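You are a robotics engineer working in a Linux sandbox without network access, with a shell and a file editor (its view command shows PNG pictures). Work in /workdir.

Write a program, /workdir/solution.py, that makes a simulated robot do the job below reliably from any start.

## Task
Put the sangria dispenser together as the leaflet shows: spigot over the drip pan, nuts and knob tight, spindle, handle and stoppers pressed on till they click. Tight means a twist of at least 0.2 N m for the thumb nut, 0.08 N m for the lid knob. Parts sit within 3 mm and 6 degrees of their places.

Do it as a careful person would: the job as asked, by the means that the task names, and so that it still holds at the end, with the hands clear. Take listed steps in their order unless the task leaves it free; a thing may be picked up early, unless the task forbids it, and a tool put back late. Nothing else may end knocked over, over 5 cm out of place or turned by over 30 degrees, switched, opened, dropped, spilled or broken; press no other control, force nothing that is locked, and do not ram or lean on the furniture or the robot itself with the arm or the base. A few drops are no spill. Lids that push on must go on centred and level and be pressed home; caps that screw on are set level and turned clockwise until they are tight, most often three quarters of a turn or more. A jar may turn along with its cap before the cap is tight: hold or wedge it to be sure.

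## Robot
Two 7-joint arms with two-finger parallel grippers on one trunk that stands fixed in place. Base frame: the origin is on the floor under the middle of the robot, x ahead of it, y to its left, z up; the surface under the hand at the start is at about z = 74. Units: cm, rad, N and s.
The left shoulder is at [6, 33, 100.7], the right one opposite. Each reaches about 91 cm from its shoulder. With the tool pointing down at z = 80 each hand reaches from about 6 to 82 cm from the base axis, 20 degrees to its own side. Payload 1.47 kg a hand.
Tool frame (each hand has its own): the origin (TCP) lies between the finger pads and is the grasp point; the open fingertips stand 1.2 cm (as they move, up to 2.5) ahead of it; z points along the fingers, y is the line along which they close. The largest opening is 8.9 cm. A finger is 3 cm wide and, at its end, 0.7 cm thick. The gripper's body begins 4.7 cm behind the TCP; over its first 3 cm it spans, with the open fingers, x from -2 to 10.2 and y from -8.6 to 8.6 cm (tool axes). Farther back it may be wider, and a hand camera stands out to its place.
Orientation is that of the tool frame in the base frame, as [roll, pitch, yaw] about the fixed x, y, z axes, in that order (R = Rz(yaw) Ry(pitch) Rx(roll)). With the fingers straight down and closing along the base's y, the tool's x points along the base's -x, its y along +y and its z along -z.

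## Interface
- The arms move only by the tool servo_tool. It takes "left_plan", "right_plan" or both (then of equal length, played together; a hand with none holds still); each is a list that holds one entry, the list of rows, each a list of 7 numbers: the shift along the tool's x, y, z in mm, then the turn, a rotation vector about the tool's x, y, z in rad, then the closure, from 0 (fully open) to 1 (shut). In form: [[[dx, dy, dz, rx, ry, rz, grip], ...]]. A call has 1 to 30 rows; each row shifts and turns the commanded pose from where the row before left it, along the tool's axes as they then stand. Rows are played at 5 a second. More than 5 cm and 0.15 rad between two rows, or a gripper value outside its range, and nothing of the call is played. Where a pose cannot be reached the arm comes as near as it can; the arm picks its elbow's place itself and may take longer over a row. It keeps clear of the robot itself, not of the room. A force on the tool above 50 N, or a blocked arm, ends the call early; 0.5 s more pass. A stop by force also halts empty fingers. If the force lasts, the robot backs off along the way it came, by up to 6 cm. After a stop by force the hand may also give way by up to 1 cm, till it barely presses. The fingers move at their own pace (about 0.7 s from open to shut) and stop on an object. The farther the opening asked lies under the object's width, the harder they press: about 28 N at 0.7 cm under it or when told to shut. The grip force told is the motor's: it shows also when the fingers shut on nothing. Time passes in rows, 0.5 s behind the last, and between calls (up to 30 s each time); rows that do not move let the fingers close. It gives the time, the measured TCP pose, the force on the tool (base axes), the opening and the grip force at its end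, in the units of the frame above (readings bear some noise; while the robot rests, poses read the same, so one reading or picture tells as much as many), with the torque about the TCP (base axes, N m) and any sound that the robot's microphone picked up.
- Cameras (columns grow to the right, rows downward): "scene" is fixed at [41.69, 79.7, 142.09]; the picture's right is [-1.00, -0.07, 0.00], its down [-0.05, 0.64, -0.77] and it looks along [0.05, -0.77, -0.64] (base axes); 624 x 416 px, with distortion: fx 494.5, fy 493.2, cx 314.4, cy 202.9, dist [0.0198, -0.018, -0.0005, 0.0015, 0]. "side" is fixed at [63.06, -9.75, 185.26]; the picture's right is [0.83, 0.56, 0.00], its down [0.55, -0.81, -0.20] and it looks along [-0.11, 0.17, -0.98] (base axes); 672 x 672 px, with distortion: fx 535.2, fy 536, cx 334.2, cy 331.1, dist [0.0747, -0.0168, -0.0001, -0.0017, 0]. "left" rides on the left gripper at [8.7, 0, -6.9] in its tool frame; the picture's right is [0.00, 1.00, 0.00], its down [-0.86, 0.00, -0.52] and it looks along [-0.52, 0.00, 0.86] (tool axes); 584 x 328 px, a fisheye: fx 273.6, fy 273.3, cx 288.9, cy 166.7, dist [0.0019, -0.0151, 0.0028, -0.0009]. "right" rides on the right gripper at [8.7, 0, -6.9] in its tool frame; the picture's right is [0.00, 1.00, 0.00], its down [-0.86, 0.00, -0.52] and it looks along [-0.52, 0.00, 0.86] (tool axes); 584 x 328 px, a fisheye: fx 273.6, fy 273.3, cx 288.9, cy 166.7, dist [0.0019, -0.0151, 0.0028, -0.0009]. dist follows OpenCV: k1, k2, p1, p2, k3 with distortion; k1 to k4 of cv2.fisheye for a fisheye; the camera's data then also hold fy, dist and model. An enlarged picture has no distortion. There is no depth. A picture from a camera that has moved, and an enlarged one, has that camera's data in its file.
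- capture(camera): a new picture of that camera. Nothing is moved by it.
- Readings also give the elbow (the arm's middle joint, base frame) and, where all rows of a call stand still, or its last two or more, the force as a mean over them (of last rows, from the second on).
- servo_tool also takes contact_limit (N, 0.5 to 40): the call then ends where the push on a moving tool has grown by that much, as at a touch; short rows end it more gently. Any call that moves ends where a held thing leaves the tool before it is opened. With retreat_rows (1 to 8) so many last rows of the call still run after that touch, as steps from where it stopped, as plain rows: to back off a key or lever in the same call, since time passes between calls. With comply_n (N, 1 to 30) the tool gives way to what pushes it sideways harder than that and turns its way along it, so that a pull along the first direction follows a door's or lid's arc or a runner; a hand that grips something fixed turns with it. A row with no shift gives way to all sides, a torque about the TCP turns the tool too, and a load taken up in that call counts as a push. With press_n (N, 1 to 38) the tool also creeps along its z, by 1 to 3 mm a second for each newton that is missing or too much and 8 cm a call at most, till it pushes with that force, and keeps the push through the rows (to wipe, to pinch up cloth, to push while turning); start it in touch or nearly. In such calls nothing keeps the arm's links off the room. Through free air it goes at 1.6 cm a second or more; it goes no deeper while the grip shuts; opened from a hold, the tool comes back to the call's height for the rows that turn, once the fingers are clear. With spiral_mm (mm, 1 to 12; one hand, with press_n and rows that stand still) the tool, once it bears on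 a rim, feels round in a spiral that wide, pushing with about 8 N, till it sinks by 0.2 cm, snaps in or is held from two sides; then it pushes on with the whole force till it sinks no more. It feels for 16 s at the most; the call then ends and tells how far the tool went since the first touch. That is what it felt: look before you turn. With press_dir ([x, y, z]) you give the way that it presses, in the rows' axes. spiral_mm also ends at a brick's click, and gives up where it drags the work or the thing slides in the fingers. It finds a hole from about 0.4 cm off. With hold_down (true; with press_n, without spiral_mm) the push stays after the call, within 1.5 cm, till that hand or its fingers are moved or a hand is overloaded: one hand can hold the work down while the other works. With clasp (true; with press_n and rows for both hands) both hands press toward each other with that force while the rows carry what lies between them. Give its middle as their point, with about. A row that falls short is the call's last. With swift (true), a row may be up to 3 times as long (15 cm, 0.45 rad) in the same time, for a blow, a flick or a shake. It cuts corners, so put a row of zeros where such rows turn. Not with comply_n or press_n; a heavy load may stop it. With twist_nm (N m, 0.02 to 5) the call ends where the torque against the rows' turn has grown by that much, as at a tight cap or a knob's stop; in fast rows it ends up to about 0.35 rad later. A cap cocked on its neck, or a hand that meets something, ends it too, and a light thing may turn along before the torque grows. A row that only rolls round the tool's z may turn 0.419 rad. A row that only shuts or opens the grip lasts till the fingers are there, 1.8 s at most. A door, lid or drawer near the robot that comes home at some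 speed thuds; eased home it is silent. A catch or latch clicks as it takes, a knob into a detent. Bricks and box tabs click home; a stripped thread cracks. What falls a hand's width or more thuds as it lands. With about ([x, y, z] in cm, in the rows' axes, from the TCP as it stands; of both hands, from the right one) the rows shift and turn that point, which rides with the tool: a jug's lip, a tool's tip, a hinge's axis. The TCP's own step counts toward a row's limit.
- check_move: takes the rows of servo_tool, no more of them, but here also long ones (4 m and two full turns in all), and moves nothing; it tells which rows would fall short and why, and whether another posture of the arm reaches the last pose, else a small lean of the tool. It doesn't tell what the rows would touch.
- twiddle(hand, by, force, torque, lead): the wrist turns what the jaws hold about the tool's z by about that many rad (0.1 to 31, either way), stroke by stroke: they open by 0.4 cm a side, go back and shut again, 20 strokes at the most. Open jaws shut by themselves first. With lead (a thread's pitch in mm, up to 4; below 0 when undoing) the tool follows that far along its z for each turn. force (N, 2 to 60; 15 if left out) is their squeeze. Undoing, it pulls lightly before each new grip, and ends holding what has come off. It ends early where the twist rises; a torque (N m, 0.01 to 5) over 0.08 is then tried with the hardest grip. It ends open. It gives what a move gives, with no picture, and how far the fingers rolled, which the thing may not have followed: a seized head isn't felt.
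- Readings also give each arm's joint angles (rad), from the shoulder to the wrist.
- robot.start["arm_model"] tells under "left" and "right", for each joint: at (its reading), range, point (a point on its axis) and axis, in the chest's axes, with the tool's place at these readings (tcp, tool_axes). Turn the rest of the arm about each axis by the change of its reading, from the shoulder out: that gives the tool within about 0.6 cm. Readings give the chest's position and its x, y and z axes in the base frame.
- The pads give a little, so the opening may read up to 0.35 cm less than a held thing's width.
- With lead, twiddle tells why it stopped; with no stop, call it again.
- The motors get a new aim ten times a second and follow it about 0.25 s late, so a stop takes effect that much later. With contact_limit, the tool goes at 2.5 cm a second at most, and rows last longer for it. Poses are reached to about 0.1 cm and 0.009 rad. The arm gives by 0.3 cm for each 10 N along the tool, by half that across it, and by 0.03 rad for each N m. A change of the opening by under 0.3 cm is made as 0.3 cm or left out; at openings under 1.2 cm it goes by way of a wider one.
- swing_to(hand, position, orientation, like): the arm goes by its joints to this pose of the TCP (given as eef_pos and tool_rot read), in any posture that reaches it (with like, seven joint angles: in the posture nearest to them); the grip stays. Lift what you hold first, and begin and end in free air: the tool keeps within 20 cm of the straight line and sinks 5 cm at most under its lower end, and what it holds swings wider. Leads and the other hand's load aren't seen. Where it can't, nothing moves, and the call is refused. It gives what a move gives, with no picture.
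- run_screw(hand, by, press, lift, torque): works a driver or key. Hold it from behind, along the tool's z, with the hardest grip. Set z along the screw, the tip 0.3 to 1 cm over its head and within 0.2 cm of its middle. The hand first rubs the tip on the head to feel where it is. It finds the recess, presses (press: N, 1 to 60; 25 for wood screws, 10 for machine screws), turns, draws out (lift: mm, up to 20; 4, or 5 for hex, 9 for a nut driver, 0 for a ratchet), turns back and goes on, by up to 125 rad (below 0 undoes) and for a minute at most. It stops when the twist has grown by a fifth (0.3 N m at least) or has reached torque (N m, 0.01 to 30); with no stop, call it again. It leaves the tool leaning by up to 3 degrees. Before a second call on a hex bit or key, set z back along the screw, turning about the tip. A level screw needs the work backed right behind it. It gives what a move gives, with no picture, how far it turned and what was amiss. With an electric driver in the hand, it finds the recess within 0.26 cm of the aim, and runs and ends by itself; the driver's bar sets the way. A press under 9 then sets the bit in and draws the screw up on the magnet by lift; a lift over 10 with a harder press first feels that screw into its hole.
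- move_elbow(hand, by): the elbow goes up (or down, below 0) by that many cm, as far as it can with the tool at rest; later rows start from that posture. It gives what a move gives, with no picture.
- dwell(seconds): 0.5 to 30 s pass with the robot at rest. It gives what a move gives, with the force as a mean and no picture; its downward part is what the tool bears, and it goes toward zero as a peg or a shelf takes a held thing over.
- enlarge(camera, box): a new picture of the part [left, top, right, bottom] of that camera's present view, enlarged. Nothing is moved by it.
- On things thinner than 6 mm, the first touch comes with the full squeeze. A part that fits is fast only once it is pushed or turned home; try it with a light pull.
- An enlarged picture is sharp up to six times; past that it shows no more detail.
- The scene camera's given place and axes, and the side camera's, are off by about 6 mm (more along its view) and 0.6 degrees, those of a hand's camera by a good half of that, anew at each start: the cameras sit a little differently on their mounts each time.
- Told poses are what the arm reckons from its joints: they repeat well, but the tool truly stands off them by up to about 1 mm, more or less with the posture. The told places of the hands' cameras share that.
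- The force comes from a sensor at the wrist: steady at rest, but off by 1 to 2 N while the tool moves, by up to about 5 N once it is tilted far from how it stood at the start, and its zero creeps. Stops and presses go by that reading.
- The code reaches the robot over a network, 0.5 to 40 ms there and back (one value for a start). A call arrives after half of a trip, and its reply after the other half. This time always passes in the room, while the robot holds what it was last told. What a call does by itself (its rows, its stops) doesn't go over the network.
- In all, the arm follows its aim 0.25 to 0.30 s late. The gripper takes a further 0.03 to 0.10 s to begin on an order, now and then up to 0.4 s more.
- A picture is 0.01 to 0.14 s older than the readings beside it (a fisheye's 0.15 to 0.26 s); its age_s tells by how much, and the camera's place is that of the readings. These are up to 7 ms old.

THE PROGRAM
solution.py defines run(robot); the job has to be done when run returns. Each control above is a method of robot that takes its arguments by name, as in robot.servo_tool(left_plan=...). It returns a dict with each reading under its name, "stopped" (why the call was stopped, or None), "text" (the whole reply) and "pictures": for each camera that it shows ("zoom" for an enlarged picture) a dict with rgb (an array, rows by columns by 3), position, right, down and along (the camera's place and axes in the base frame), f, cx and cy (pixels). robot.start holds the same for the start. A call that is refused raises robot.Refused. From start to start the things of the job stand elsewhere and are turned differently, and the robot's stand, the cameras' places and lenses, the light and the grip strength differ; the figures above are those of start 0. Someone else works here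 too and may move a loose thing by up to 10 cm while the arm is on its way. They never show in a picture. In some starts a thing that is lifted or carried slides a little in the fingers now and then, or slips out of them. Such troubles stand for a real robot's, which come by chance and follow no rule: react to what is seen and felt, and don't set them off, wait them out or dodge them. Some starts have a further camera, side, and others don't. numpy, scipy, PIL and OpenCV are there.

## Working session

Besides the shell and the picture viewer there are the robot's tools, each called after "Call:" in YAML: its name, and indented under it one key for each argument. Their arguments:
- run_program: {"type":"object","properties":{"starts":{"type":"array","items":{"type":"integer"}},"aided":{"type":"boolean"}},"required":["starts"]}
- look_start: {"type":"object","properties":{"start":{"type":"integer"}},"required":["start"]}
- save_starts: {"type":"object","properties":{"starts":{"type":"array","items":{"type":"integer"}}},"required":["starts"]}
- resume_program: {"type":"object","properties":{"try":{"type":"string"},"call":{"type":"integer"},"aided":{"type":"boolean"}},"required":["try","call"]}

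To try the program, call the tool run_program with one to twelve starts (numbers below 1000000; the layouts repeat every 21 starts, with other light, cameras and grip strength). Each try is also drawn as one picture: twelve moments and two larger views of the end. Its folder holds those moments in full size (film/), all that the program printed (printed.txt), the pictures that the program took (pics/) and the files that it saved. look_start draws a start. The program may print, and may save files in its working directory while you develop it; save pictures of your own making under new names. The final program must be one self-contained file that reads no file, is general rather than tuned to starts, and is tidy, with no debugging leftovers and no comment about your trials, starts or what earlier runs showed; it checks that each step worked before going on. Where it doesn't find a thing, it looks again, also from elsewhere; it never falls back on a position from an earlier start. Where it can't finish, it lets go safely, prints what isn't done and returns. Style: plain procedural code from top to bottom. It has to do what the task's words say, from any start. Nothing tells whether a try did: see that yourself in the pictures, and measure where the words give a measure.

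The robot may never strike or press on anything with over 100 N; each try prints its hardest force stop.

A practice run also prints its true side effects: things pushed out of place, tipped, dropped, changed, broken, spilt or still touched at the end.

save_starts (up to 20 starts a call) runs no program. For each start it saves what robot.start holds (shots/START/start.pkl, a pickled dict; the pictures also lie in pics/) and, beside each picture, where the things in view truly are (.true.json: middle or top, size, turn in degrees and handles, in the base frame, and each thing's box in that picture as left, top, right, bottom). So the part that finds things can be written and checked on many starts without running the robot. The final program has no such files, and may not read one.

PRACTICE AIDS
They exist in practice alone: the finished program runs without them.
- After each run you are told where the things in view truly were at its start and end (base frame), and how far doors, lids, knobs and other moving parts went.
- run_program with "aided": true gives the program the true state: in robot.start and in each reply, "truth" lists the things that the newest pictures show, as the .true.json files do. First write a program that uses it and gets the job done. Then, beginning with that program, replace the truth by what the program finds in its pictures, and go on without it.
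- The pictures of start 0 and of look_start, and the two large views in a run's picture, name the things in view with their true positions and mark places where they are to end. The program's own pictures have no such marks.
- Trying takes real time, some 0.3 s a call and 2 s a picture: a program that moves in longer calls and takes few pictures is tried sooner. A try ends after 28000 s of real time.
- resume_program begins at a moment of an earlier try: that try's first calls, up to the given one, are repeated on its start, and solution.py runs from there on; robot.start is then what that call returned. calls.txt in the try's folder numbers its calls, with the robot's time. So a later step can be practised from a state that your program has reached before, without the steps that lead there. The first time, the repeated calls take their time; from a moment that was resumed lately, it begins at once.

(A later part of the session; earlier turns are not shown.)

View /workdir/tmp/a.png

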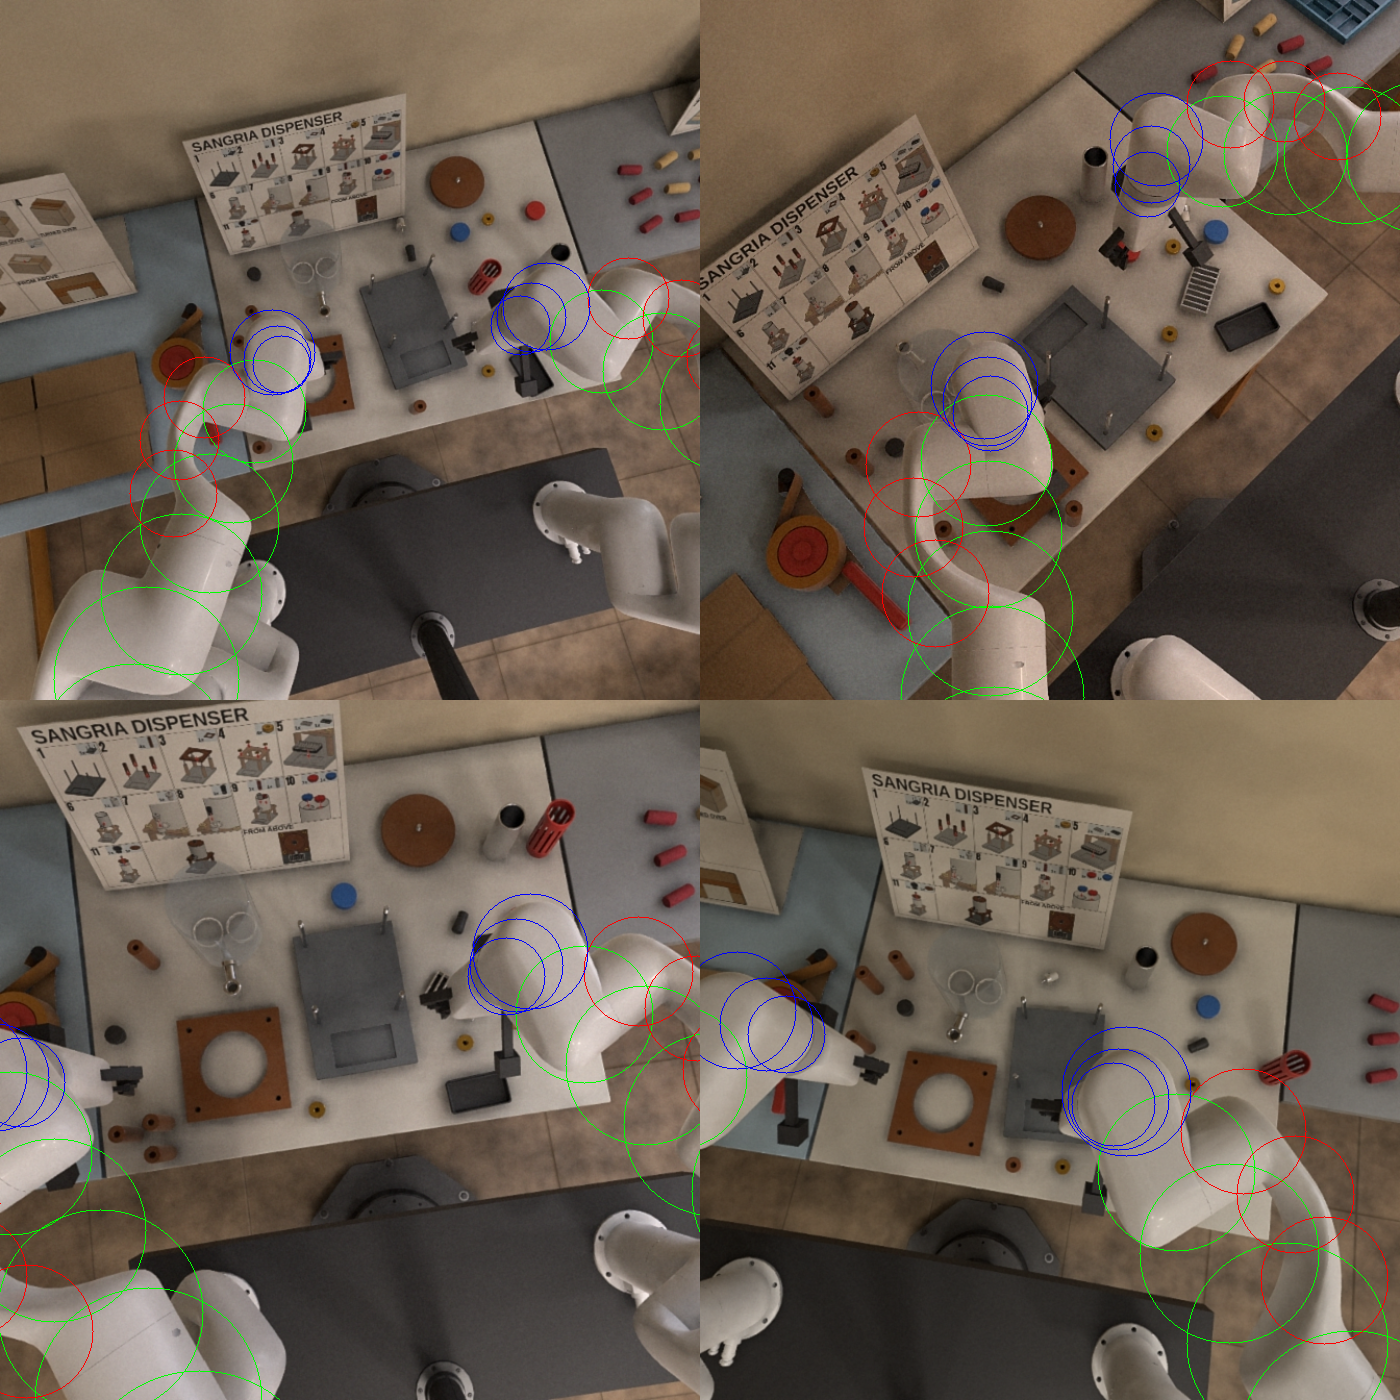

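```bash
cd /workdir && cat src/e_hand.py && cat tmp/f2.py
```

```text
# ---------------------------------------------------------------- the robot's shape

CAMERA = frame((8.72, 0, -6.91), (0, -0.543, 0)) @ spin(np.pi / 2)


def tip(width):
    """How far the fingertips stand ahead of the TCP at an opening."""
    return np.sqrt(5.5 ** 2 - (width / 2 - 0.9) ** 2) - 3.0


def finger_solids(tool, width):
    end = tip(width)
    return [(tool, shape) for side in (-1, 1) for shape in (
        slab(end - 3.9, end + 0.05, 1.6, 0.4, y=side * (width / 2 + 0.42)),
        slab(end - 7, end - 0.8, 1.1, 0.8, y=side * (width / 2 + 0.85)),
        slab(end - 9, end - 3.8, 1.2, 2.0, y=side * (width / 2 + 2.2)))]


def finger_balls(width):
    """Balls (x, y, z, radius) that fill the fingers, in the tool's frame."""
    y, z = width / 2, tip(width)
    one = [(x, y + 0.35, z - 0.35, 0.35) for x in (-1.15, -0.4, 0.4, 1.15)]
    one += [(x, y + out, z, 0) for x in (-1.5, 1.5) for out in (0, 0.7)]
    one += [(x, y + 0.65, z - back, 0.65) for x in (-0.85, 0.85) for back in (1.4, 2.4, 3.4)]
    return np.vstack([one, np.multiply(one, [1, -1, 1, 1])])


def body_balls(width):
    """Balls that fill the knuckles, the gripper's body and its camera."""
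    y, z = width / 2, tip(width)
    one = [(x, y + 0.8, z - 4.4, 0.7) for x in (-0.7, 0.7)]
    one += list(np.linspace((0, y + 1.3, z - 4.7, 0.75), (0, 4.6 + 0.35 * width, -4.3 - 0.029 * width ** 2, 1.0), 4))
    one += [(x, side, -5.4, 0.8) for x in (-1.3, 2.1) for side in (1.5, 4.2)]
    one += [(0.4, 3.2, -7.6, 2.5), (0, 1.8, -11, 3.5), (-4.7, 0.9, -8.8, 1.1)]
    middle = [(0.4, 0, -7.2, 2.6), (0, 0, -15, 4.3), (0, 0, -19.5, 4.8), (0, 0, -24.7, 5.5), (-4, 0, -10.8, 2.2),
              (9.4, 0, -8.1, 2.5), (6.5, 0, -10.2, 1.6), (4.2, 0, -11.8, 1.6)]
    return np.vstack([one, np.multiply(one, [1, -1, 1, 1]), middle])


def placed_balls(poses, balls):
    centres = apply(poses, balls[:, :3])
    return np.concatenate([centres, np.broadcast_to(balls[:, 3:], (*centres.shape[:-1], 1))], -1)


def arm_balls(hand, joints):
    """Balls around the forearm and the elbow, in the base frame, wide enough for the elbow's own sway."""
    arm = state[hand]
    back = unit(arm["axes"][4] * ((arm["points"][3] - arm["points"][4]) @ arm["axes"][4]))
    balls = [(*(arm["points"][4] + length * back), 6.5 + length / 12) for length in (0, 7, 14, 21, 28)]
    return placed_balls(links(hand, joints)[0][..., 3, :, :], np.array(balls + [(*arm["points"][3], 10)]))


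def shoulder_balls(hand, joints):
    """Balls around an arm's column and upper arm."""
    shoulder, elbow = state[hand]["points"][0], arm_balls(hand, joints)[-1, :3]
    return at_height(np.vstack([np.linspace(shoulder - 20 * UP, shoulder, 3), np.linspace(shoulder, elbow, 4)]), 11)


def part_points(parts):
    """Points all over some parts, in the base frame."""
    points = []
    for pose, shape in solids_of(parts):
        low, high = rims(shape)
        for share in np.linspace(0, 1, 2 + int((shape[3] - shape[2]) / 2.5)):
            loop = low + share * (high - low)
            points.append(apply(pose, along(np.vstack([loop, loop[:1]]), min(2, shape[4] + 0.3))[0]))
    return np.vstack(points)


def lowest(parts):
    return part_points(parts)[:, 2].min()


def gap(balls, solids, within=3.0):
    """For each set of balls, how far it keeps from the solids, up to within."""
    if not balls.size:
        return np.zeros(balls.shape[:-2])
    reach = within + balls[..., 3].max()
    return np.minimum((distance(balls[..., :3], solids, reach) - balls[..., 3]).min(-1), within)


def gap_between(balls, others):
    """For each set of balls, how far it keeps from other balls."""
    apart = cdist(balls[..., :3].reshape(-1, 3), others[:, :3]) - others[:, 3]
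    return (apart.min(1).reshape(balls.shape[:-1]) - balls[..., 3]).min(-1)
exec(open('dev/mock.py').read())
ims=[]
def extra(hand,q):
    arm=state[hand];M=links(hand,q)[0];p=arm['points'][5];a=arm['axes'][5]
    back = unit(arm["axes"][4] * ((arm["points"][3] - arm["points"][4]) @ arm["axes"][4]))
    s=1 if hand=='left' else -1
    return placed_balls(M[4],np.array([(*(p+s*6.5*a),5.2),(*(p+s*7*a+6*back),4.8),(*(p+s*5*a+12*back),5)]))
for n,cam in ((5,'side'),(3,'side'),(9,'side'),(11,'side')):
    S=pickle.load(open(f'shots/{n}/start.pkl','rb'));read_arms(S)
    P=S['pictures'][cam];im=np.array(P['rgb'])[...,::-1].copy();k=700/im.shape[1];im=cv2.resize(im,None,fx=k,fy=k,interpolation=cv2.INTER_AREA)
    R=np.array([P['right'],P['down'],P['along']]);K=np.array([[P['f'],0,P['cx']],[0,P.get('fy',P['f']),P['cy']],[0,0,1]])
    for h in HANDS:
        q=S[h+'_joint angles']
        for B,c in ((arm_balls(h,q),(0,255,0)),(extra(h,q),(0,0,255)),(placed_balls(links(h,q)[1],body_balls(8.87)[-7:-4]),(255,0,0))):
          for b in B:
            l=R@(b[:3]-P['position']);u=cv2.projectPoints(l[None],np.zeros(3),np.zeros(3),K,np.array(P['dist']))[0][0,0]
            if l[2]>5 and np.abs(l[:2]/l[2]).max()<1: cv2.circle(im,tuple(int(x*k) for x in u),int(k*b[3]*P['f']/l[2]),c,1)
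    ims.append(im);print(n,[ (state[h]['axes'][5]@np.cross(state[h]['points'][5]-state[h]['points'][3],state[h]['points'][6]-state[h]['points'][5]),S[h+'_joint angles'][4]) for h in HANDS])
sheet(ims,2)
```

```bash
cd /workdir && cat src/i_skills.py
```

```text
# ---------------------------------------------------------------- taking and placing

SEEN = 0.3  # the share of a part's edges that a picture has to show
TRAY = ("pan", "grate")  # these have play in their places and may sit at a slant


def look_at(hand, part):
    """Views that show as much of a part as the hand's camera can from where it is."""
    middle, radius = extent(part)
    sideways = radius * tool_pose(hand)[:3, 1]
    return [look(hand, middle + share * sideways, radius + 2) for share in ((0,) if radius < 8.5 else (-0.5, 0.5))]


def refit(part, views, spread, pivot=None, enough=SEEN, guess=(0, 0, 0)):
    """Corrects the pose of a part and of what is on it, if some views show enough of it. Gives the share shown."""
    members = [new_part(member["kind"], shifted(member["pose"], guess)) for member in family(part)]
    pose, quality = fit(members, views, known_parts(*family(part)), spread, pivot)
    log("refit", part["kind"], round(quality, 2), quality > enough, (pose - part["pose"])[:3, 3], rotvec(pose @ inverse(part["pose"])))  # DEV
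    if quality > enough:
        move_part(part, pose)
    return quality


def refit_loose(part, views):
    """Corrects the pose of a part on the table. Tells whether the views show it there, and what is on it."""
    quality = refit(part, views, loose_spread(part, 0.3))
    if quality < 0.55:
        quality = max(quality, refit(part, views, loose_spread(part, 0.7), enough=max(quality + 0.05, 0.45)))
    return quality > SEEN and all(refit(member, views, loose_spread(member, 0.1)) > SEEN for member in family(part)[1:])


def refit_host(goal, views):
    """Corrects the pose of the part that is to take another one. Flat views correct it only across their sight."""
    host, seat = goal["on"], goal_pose(goal)[:3, 3]
    sight = min((unit(seat - camera(view)[:3, 3]) for view in views), key=lambda way: way[2])
    spread = [0.3, 0.3, 0, 0, 0, 0.03 * bool(KINDS[host["kind"]]["fold"])] if sight[2] < -0.5 else [0, 0.15, 0, 0, 0, 0]
    if refit(host, views, spread, frame(seat, (0, 0, np.arctan2(sight[1], sight[0])))) < SEEN and not host["on"]:
        host["lost"] = True
        raise Trouble(f"the {host['kind']} is not where it was")


def study(hand, goal):
    """Looks at a narrow place from two sides, as it may not show well behind the part that goes there."""
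    host, mouth = goal["on"], goal_pose(goal)[:3, 3] + goal["entry"] * UP
    views = look_around(mouth, extent(new_part(goal["kind"], STANDING))[1] + 2, 2, [hand], family(host))
    if views and host["on"]:
        refit_host(goal, views)
    elif views and not recognise(host, views, table_area(mouth, 2), [STANDING]):
        raise Trouble(f"the {host['kind']} is not where it was")


def grab(job):
    """Looks at a loose part once more and grips it."""
    hand, part = job["hand"], job["part"]
    set_opening(hand, job["width"] + job["spare"])
    travel(hand, job["joints"])
    part["lost"] = not refit_loose(part, look_at(hand, part))
    if part["lost"]:
        raise Trouble(f"the {part['kind']} is not where it was")
    top = family(part)[-1]
    tool = (part["pose"] if top is part else top["pose"] @ inverse(top["at"])) @ job["pose"]
    touched = move(hand, backed(tool, 5), backed(tool, 1.4), step=1, contact_limit=4)
    for aside in () if touched else 0.08 * np.array([0, 1, -1, 2, -2, 3, -3, 4, -4] if job["slot"] else [0, 3, -3]):
        centre(hand, [0, 0, 1.4], apply(tool, [0, aside, 0]))
        move(hand, shifted(tool_pose(hand), 1.4 * tool[:3, 2]), step=0.3, contact_limit=4)
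        if (inverse(tool) @ tool_pose(hand))[2, 3] > -0.25:
            set_opening(hand, 0)
            break
        log("caught", (inverse(tool) @ tool_pose(hand))[:3, 3])  # DEV
    log("take", part["kind"], hand, touched, reading(hand, "width"), job["width"], (inverse(tool) @ tool_pose(hand))[:3, 3])  # DEV
    if abs(reading(hand, "width") + 0.05 - job["width"]) > job["play"]:
        part["lost"] = True
        set_opening(hand, job["width"] + job["spare"])
        move(hand, backed(tool, BACK))
        raise Trouble(f"the fingers missed the {part['kind']}")
    pose = inverse(tool_pose(hand)) @ part["pose"]
    pose[1, 3] -= apply(pose, job["pose"][:3, 3])[1]
    state[hand]["held"] = dict(part=part, pose=pose, width=float(reading(hand, "width")), origin=part["pose"],
                               slack=0.35 if job["slot"] else 0.9)


def loosen(hand):
    """Opens the fingers a little from what they hold."""
    held, state[hand]["held"] = state[hand]["held"], None
    set_opening(hand, held["width"] + held["slack"] if held else reading(hand, "width") + 0.9)


def let_go(hand):
    """Opens the fingers and withdraws them, as far as the arm reaches."""
    loosen(hand)
    move(hand, backed(tool_pose(hand), 2), backed(tool_pose(hand), BACK), may_fall_short=True)


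def aim(hand, goal):
    """Sees whether the held part has slid or turned in the fingers, and where the part that is to take it stands.

    One view tells distances poorly, so along the line of sight the part is taken to have slid only downward.
    """
    held, tool = state[hand]["held"], tool_pose(hand)
    part, views = held["part"], look_at(hand, held["part"])
    jaws = frame(tool[:3, 3], (0, 0, np.arctan2(-tool[0, 1], tool[1, 1])))
    height, enough = part["pose"][2, 3], SEEN
    depth = part_points(family(part))[:, 2].max() - apply(tool, [0, 0, tip(held["width"])])[2]
    for slide in np.arange(0, np.clip(depth - 0.3, 0.5, 3.5)):
        guess = (height - slide - part["pose"][2, 3]) * UP
        enough = max(enough, refit(part, views, [0.3, 0.1, 0.6, 0, 0, 0], jaws, enough, guess) + 0.06)
    refit(part, views, [0.3, 0.1, 0.5, 0.08, 0.1, 0.02], jaws, enough + 0.02)
    slid = (part["pose"] @ inverse(held["pose"]) - tool)[:3, 3]
    sight = unit(extent(part)[0] - camera(views[0])[:3, 3])
    weighted = sight * [1, 1, 0.02]
    move_part(part, shifted(part["pose"], -sight * (weighted @ slid) / (weighted @ sight + 0.05)))
    log("slid", (part["pose"] @ inverse(held["pose"]) - tool)[:3, 3], "sight", sight)  # DEV
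    held["pose"] = inverse(tool) @ part["pose"]
    if goal["on"]:
        studied = goal["on"]["pose"]
        refit_host(goal, views + [look(hand, goal_pose(goal)[:3, 3], 12)])
        if narrow(goal):
            move_part(goal["on"], level((studied + goal["on"]["pose"]) / 2))


def height_over(part, goal):
    return (part["pose"] - goal_pose(goal))[2, 3]


def push_down(hand, force):
    """The options of a call that pushes straight down."""
    return dict(press_n=force, press_dir=(-UP @ tool_pose(hand)[:3, :3]).tolist())


def sink(hand, part, goal):
    """Lets a held part straight down till it bears on something, slowly where that is to be expected."""
    heights = [height_over(part, goal)]
    while heights[-1] > goal["short"] * bool(goal["on"]) - 0.5:
        near = min(abs(heights[-1] - goal["entry"]), abs(heights[-1] - goal["short"])) < 0.7
        heights.append(heights[-1] - (0.14 if near else 0.5))
    move(hand, *[shifted(tool_pose(hand), (height - heights[0]) * UP) for height in heights], contact_limit=goal["force"])
    log("sink", part["kind"], (part["pose"] - goal_pose(goal))[:3, 3], reading(hand, "wrist_force"))  # DEV


def likeliest_way(hand, point, felt):
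    """The level offset at which a narrow way in most likely is, by the offsets and heights at which a part has caught.

    Its place is least sure along the camera's line of sight. Close to it, a chamfer lets the part sink a little.
    """
    sight = unit(point - (tool_pose(hand) @ CAMERA)[:3, 3])
    grid = at_height(np.dstack(np.meshgrid(*[np.linspace(-0.5, 0.5, 41)] * 2)).reshape(-1, 2), 0)
    grid = grid[np.linalg.norm(grid, axis=1) < 0.45]
    apart = cdist(grid[:, :2], felt[:, :2])
    tops = felt[:, 2] + np.maximum(0.27 - apart, 0)
    doubt = np.log1p(((tops - np.median(tops, axis=1, keepdims=True)) / 0.045) ** 2) + np.exp(-(apart / 0.07) ** 2)
    return grid[np.argmin(doubt.sum(1) + 10 * (grid ** 2).sum(1) - 7.5 * (grid @ sight) ** 2)]


def feel_way(hand, part, goal, over):
    """Sinks the held part from over its goal, and feels for the way on where it catches. Tells whether it got there."""
    origin, resting = state[hand]["held"]["pose"][:3, 3], reading(hand, "wrist_force")
    seated = goal["short"] + np.clip(0.45 * (goal["entry"] - goal["short"]), 0.3, 0.8)
    felt, spirals, height = [], 2, np.inf
    centre(hand, origin, over)
    for _ in range(11):
        sink(hand, part, goal)
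        last, height = height, height_over(part, goal)
        if height < seated or not goal["on"]:
            return True
        if height < goal["entry"] - 1:
            if height < 2.5 and last - height < 0.1:
                return True
            move(hand, shifted(tool_pose(hand), np.clip((reading(hand, "wrist_force") - resting) * [0.04, 0.04, 0], -0.12, 0.12)))
        elif goal["force"] >= 5 and spirals:
            spirals -= 1
            for angle in (0.8, -0.8) if goal["twist"] and not spirals else ():
                roll(hand, angle, 0.12, **push_down(hand, 8))
            play(hand, np.zeros((3, 6)), spiral_mm=4, **push_down(hand, 8))
        elif goal["force"] < 5:
            felt.append((part["pose"] - goal_pose(goal))[:3, 3])
            move(hand, shifted(tool_pose(hand), 0.4 * UP))
            centre(hand, origin, over + likeliest_way(hand, over, np.array(felt)))
        else:
            break
    return False


def descend(hand, depth, force):
    """Goes slowly down till the tool pushes with a force. Tells whether it does."""
    return move(hand, shifted(tool_pose(hand), -depth * UP), step=0.12, contact_limit=force)


def feel_wall(hand, way, reach):
    """Goes slowly one way. Tells whether the tool meets something within reach, though not at once."""
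    start = tool_pose(hand)
    touched = move(hand, shifted(start, reach * way), step=0.06, contact_limit=3)
    log("wall", touched, (tool_pose(hand) - start)[:3, 3] @ way, reading(hand, "wrist_force"))  # DEV
    return touched and (tool_pose(hand) - start)[:3, 3] @ way > 0.05


def tuck(job):
    """Leads the held pan into its recess, a lower corner first: up to the end wall, then up to the outer wall.

    Tells whether it met both. It is left there at a slant, from which it drops in.
    """
    hand, goal = job["hand"], job["goal"]
    seat, grasp = goal_pose(goal), goal["slant"] @ job["turn"] @ inverse(state[hand]["held"]["pose"])
    end = np.sign(grasp[1, 3])
    dip = seat @ frame((0, 4.4 * end, 0), (-0.06 * end, 0, 0)) @ frame((0, -4.4 * end, 0)) @ inverse(seat)
    tool = shifted(dip @ seat @ grasp, -0.5 * end * seat[:3, 1])
    move(hand, shifted(tool, goal["lift"] * UP), shifted(tool, 1.3 * UP), step=1)
    touched = descend(hand, 1.9, 3)
    log("tuck", touched, (tool_pose(hand) - tool)[:3, 3], reading(hand, "wrist_force"))  # DEV
    if touched and (tool_pose(hand) - tool)[2, 3] < 0.55:
        move(hand, shifted(tool_pose(hand), 0.2 * UP))
        if feel_wall(hand, end * seat[:3, 1], 1.3):
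            move(hand, shifted(inverse(dip) @ tool_pose(hand), -0.1 * end * seat[:3, 1]))
            if feel_wall(hand, seat[:3, 0], 1.5):
                return True
    move(hand, shifted(tool_pose(hand), 1.5 * UP), shifted(seat @ grasp, goal["lift"] * UP), step=1)
    return False


def lower(job):
    """Lets the held part down to its goal, or else takes it up again. Tells whether it got there."""
    hand, part, goal = job["hand"], job["part"], job["goal"]
    heights = np.linspace(goal["lift"], goal["entry"] + 0.6, 2 + int(2 * (goal["lift"] - goal["entry"])))
    tools = way_down(hand, goal, job["tilt"], heights) @ job["turn"] @ inverse(state[hand]["held"]["pose"])
    move(hand, tools[0])
    touched = move(hand, *tools[1:], contact_limit=goal["force"])
    if touched and not goal["on"]:
        return True
    if not touched and feel_way(hand, part, goal, goal_pose(goal)[:3, 3] + heights[-1] * UP):
        return True
    rise = max(goal["entry"] + 0.6 - height_over(part, goal), 0)
    move(hand, shifted(tool_pose(hand), rise * UP), *tools[heights > height_over(part, goal) + rise][::-3], tools[0], step=1)
    return False


def put(job):
    """Carries the held part to its goal and lets it down there."""
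    hand, part, goal = job["hand"], job["part"], job["goal"]
    travel(hand, job["above"])
    for _ in range(3):
        aim(hand, goal)
        if tuck(job) if tucked(goal) else lower(job):
            return
    goal["failed"].append(job)
    raise Trouble(f"the {part['kind']} does not go into its place")


def set_down(hand):
    """Puts what a hand holds back on the table: where it was, or on a free spot.

    After a slip the fingers may hold nothing, or something that hangs from them in an unknown way.
    """
    held = state[hand]["held"]
    part, lift = held["part"], 3.0
    if part["lost"]:
        call("dwell", seconds=1)
        if reading(hand, "width") < 0.25:
            state[hand]["held"] = None
            return
        held["width"], held["slack"], lift = float(reading(hand, "width")), 1.5, 11.0
    option = dict(pose=inverse(held["pose"]), width=held["width"])
    for goal in [new_goal(part["kind"], None, held["origin"]), *table_goals(part)]:
        goal["lift"] = lift
        job = cheapest(placing(hand, part, [option], goal))
        if job:
            put(dict(job, hand=hand, part=part, goal=goal))
            let_go(hand)
            part["lost"] = True
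            return
    raise Trouble(f"there is no room to set the {part['kind']} down")


def mount(part, goal):
    """Notes that a part is in its place."""
    move_part(part, goal_pose(goal))
    part.update(on=goal["on"], at=goal["at"])
    goal["part"] = part


def judge(part, goal, views):
    """Notes what some views show of a part at its goal: that it is in place, sits askew, or is not there."""
    part["on"] = goal["part"] = None
    move_part(part, goal_pose(goal))
    refit_host(goal, views)
    move_part(part, goal_pose(goal))
    spread = [0.12, 0.12, 0.7, 0, 0, 0.06 * bool(KINDS[part["kind"]]["fold"])]
    if part["kind"] in TRAY:
        spread = [0.3, 0.3, 0.5, 0.06, 0.1, 0.04]
    quality = refit(part, views, spread, goal_pose(goal))
    rise, askew = height_over(part, goal), np.abs(rotvec(inverse(goal_pose(goal)) @ part["pose"])).max()
    log("check", part["kind"], round(quality, 2), rise, askew)  # DEV
    part["lost"] = quality < SEEN or rise < -max(0.6, 0.15 * length_of(part["kind"]))
    proud = min(0.3 * goal["entry"], 0.5) + goal["short"] * bool(goal["click"])
    if not part["lost"] and not goal["twist"] and rise < proud and askew < 0.07:
        mount(part, goal)
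    if not part["lost"] and goal["twist"]:
        flipped = new_part(part["kind"], goal_pose(goal) @ inverted(length_of(part["kind"])))
        pose, better = fit([flipped], views, known_parts(part), spread)
        log("inverted?", better, pose[:3, 3] - goal_pose(goal)[:3, 3])  # DEV
        move_part(part, pose if better > quality else part["pose"])


def inspect(part, goal, hand=None):
    """Sees whether a part is in its place: from where a hand is, and in case of doubt from two more sides."""
    middle, radius = extent(new_part(part["kind"], goal_pose(goal)))
    goal["part"] = None
    if hand and part["kind"] not in TRAY:
        judge(part, goal, look_at(hand, part) + [look(hand, middle, 12)])
    if goal["part"] is None:
        move_part(part, goal_pose(goal))
        part["lost"] = False
        judge(part, goal, look_around(middle, radius + 4, 2, seen=[*family(part), goal["on"]]))


# ---------------------------------------------------------------- screwing and pressing

def free_roll(hand, part, way):
    """How far the upright tool can roll round a part, clockwise (1) or counterclockwise (-1)."""
    angles = np.arange(0.1, 5.8, 0.1)
    joints = reading(hand, "joint angles") + np.outer(way * roll_sign(hand) * angles, np.eye(7)[6])
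    free = gap(placed_balls(links(hand, joints)[1], body_balls(reading(hand, "width"))), obstacles(*family(part))) > 0.1
    return 0.1 * np.argmin(np.r_[free & (np.abs(joints[:, 6]) < 2.85), False])


def roll(hand, angle, pace, **options):
    """Rolls the upright tool, by pace a row at the most. Tells how far it went, and whether it was stopped."""
    tool, count = tool_pose(hand), int(abs(angle) / pace) + 1
    stopped = play(hand, [[0, 0, 0, 0, 0, angle / count]] * count, **options)["stopped"]
    return angle / 2 + wrap(yaw_of(inverse(tool) @ tool_pose(hand)) - angle / 2), bool(stopped)


def regrip(hand, part, seat, width, back):
    """Lets go of a threaded part, rolls back round it by up to an angle, and takes it again with the tool upright."""
    loosen(hand)
    tool = tool_pose(hand)
    if incline(tool) < np.pi - 0.02:
        move(hand, fingertips(seat, np.arctan2(tool[1, 0], tool[0, 0]), 0, width, 0), may_fall_short=True)
    roll(hand, -min(free_roll(hand, part, -1), back), 0.41)
    centre(hand, [0, 0, tip(width)], seat)
    set_opening(hand, 0)


def screw(hand, part, goal):
    """Screws the held part down, stroke by stroke, till two strokes in a row meet the twist."""
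    state[hand]["held"], width, stops = None, reading(hand, "width"), 0
    seat = apply(tool_pose(hand), [0, 0, tip(width)])
    seat[2] = goal_pose(goal)[2, 3] + GRIPS[part["kind"]][0]["at"][2] + 0.1
    if incline(tool_pose(hand)) < np.pi - 0.04:
        regrip(hand, part, seat, width, 0)
    for _ in range(30):
        if abs(reading(hand, "width") - width) > 0.4:
            break
        quick = goal["turns"] - goal["turned"]
        stroke = min(free_roll(hand, part, 1), quick if quick > 1 else 6)
        went, stopped = roll(hand, stroke, 0.41 if quick > 1 else 0.12, twist_nm=goal["twist"], **push_down(hand, goal["force"]))
        goal["turned"] += went
        log("stroke", went, stopped, goal["turned"], tool_pose(hand)[:3, 3] + [0, 0, -tip(width)] - seat, reading(hand, "wrist_force"), reading(hand, "torque"), reading(hand, "width"))  # DEV
        seat[:2] = (seat[:2] + tool_pose(hand)[:2, 3]) / 2
        if abs(reading(hand, "width") - width) > 0.4 or goal["turned"] > 2 * goal["turns"]:
            break
        if stopped and goal["turned"] < 0.7 * goal["turns"]:
            goal["turned"] += roll(hand, -min(free_roll(hand, part, -1), 3), 0.3, twist_nm=2 * goal["twist"])[0]
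            continue
        stops = stops + 1 if stopped else 0
        if stops == 2:
            move_part(goal["on"], shifted(goal["on"]["pose"], (seat - goal_pose(goal)[:3, 3]) * [1, 1, 0]))
            return mount(part, goal)
        regrip(hand, part, seat, width, 1.6 if stopped else 6)
    part["lost"] = True
    let_go(hand)
    raise Trouble(f"the {part['kind']} does not get tight")


def touches(hand, points, edge, solids, other_arm=None):
    """Ways to set the shut fingertips on one of some points, best first. Leaning ones use their edge if asked to."""
    poses = np.array([fingertips(point, heading, lean, 0, -1.5 * edge * np.sign(lean)) for point in points
                      for heading in np.arange(16) * np.pi / 8 for lean in (0, 0.1, -0.1, 0.2, -0.2, 0.3, -0.3, 0.45, -0.45)])
    cost, joints = rate(hand, np.stack([shifted(poses, by * UP) for by in (4, 2, 0)], 1), [0], solids, other_arm=other_arm)
    cost += 2 * np.arccos(np.minimum(-poses[:, 2, 2], 1))
    return [dict(hand=hand, cost=cost[i], joints=joints[i], pose=poses[i]) for i in np.argsort(cost) if np.isfinite(cost[i])]


def top_of(part):
    return apply(part["pose"], [0, 0, length_of(part["kind"])])


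def plan_press(part):
    """How a hand is to press a part home and, for the spigot's parts, how the other one keeps the jar from tipping."""
    jar = part["on"] if part["on"]["kind"] == "jar" else None
    pairs = []
    for hand in HANDS:
        for press in touches(hand, [top_of(part)], part["kind"] != "spindle", obstacles(part))[:12:3]:
            if jar:
                rim = apply(jar["pose"], [(5.95 * np.cos(a), 5.95 * np.sin(a), 16.9) for a in np.linspace(1.9, 4.38, 5)])
                hold = cheapest(touches(other(hand), rim, False, obstacles(), whole_arm(hand, press["joints"])))
                press = hold and dict(press, hold=hold, cost=press["cost"] + 0.5 * hold["cost"])
            pairs.append(press)
    if not any(pairs):
        raise Trouble(f"the {part['kind']} is out of reach")
    return cheapest(pairs)


def rub_in(part, goal, reach):
    """Rubs a part that has not dropped into its recess to and fro under the shut fingertips."""
    for hand in HANDS:
        set_opening(hand, 0)
    top = top_of(family(part)[-1])[2] - height_over(part, goal) + goal["entry"]
    point = np.r_[apply(goal_pose(goal), [0.8, 0, 0])[:2], top]
    touch = cheapest(one for hand in HANDS for one in touches(hand, [point], True, obstacles(*family(part))))
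    if not touch:
        raise Trouble(f"the {part['kind']} is out of reach")
    hand = touch["hand"]
    travel(hand, touch["joints"])
    move(hand, shifted(touch["pose"], 0.6 * UP))
    descend(hand, goal["entry"] + 1.2, 3)
    tool = tool_pose(hand)
    for axis in (goal_pose(goal)[:3, 0] * 0.5, goal_pose(goal)[:3, 1] * reach) * 2:
        for side in (1, -1, 0):
            shift = ((tool - tool_pose(hand))[:3, 3] + side * axis) * [1, 1, 0]
            move(hand, shifted(tool_pose(hand), shift), step=0.1, **push_down(hand, 4))
            log("rub", (tool_pose(hand) - touch["pose"])[:3, 3], reading(hand, "wrist_force"))  # DEV
    move(hand, shifted(touch["pose"], 4 * UP))


def press_home(goal):
    """Presses a part with the shut fingertips till it clicks."""
    part = goal["part"]
    for hand in HANDS:
        set_opening(hand, 0)
    press = plan_press(part)
    hand, hold = press["hand"], press.get("hold")
    if hold:
        travel(hold["hand"], hold["joints"])
    travel(hand, press["joints"], alone=not hold)
    try:
        if hold:
            move(hold["hand"], shifted(hold["pose"], 0.5 * UP))
            descend(hold["hand"], 2.5, 3)
            play(hold["hand"], np.zeros((8, 6)), hold_down=True, **push_down(hold["hand"], 15))
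        pose = shifted(press["pose"], (goal["entry"] + 0.3) * UP)
        move(hand, pose)
        for share in (0.6, 0.8, 1):
            centre(hand, [0, 0, tip(0)], apply(pose, [0, 0, tip(0)]))
            descend(hand, goal["entry"] + 2.2, share * goal["click"])
            log("press", part["kind"], (tool_pose(hand) - press["pose"])[:3, 3], reading(hand, "wrist_force"), state["heard"], goal["heard"])  # DEV
            move(hand, pose, may_fall_short=True)
            if state["heard"] > goal["heard"]:
                return
    finally:
        for one in filter(None, (press, hold)):
            move(one["hand"], shifted(one["pose"], 4 * UP), contact_limit=30)
    inspect(part, goal)
    raise Trouble(f"the {part['kind']} does not click")
```

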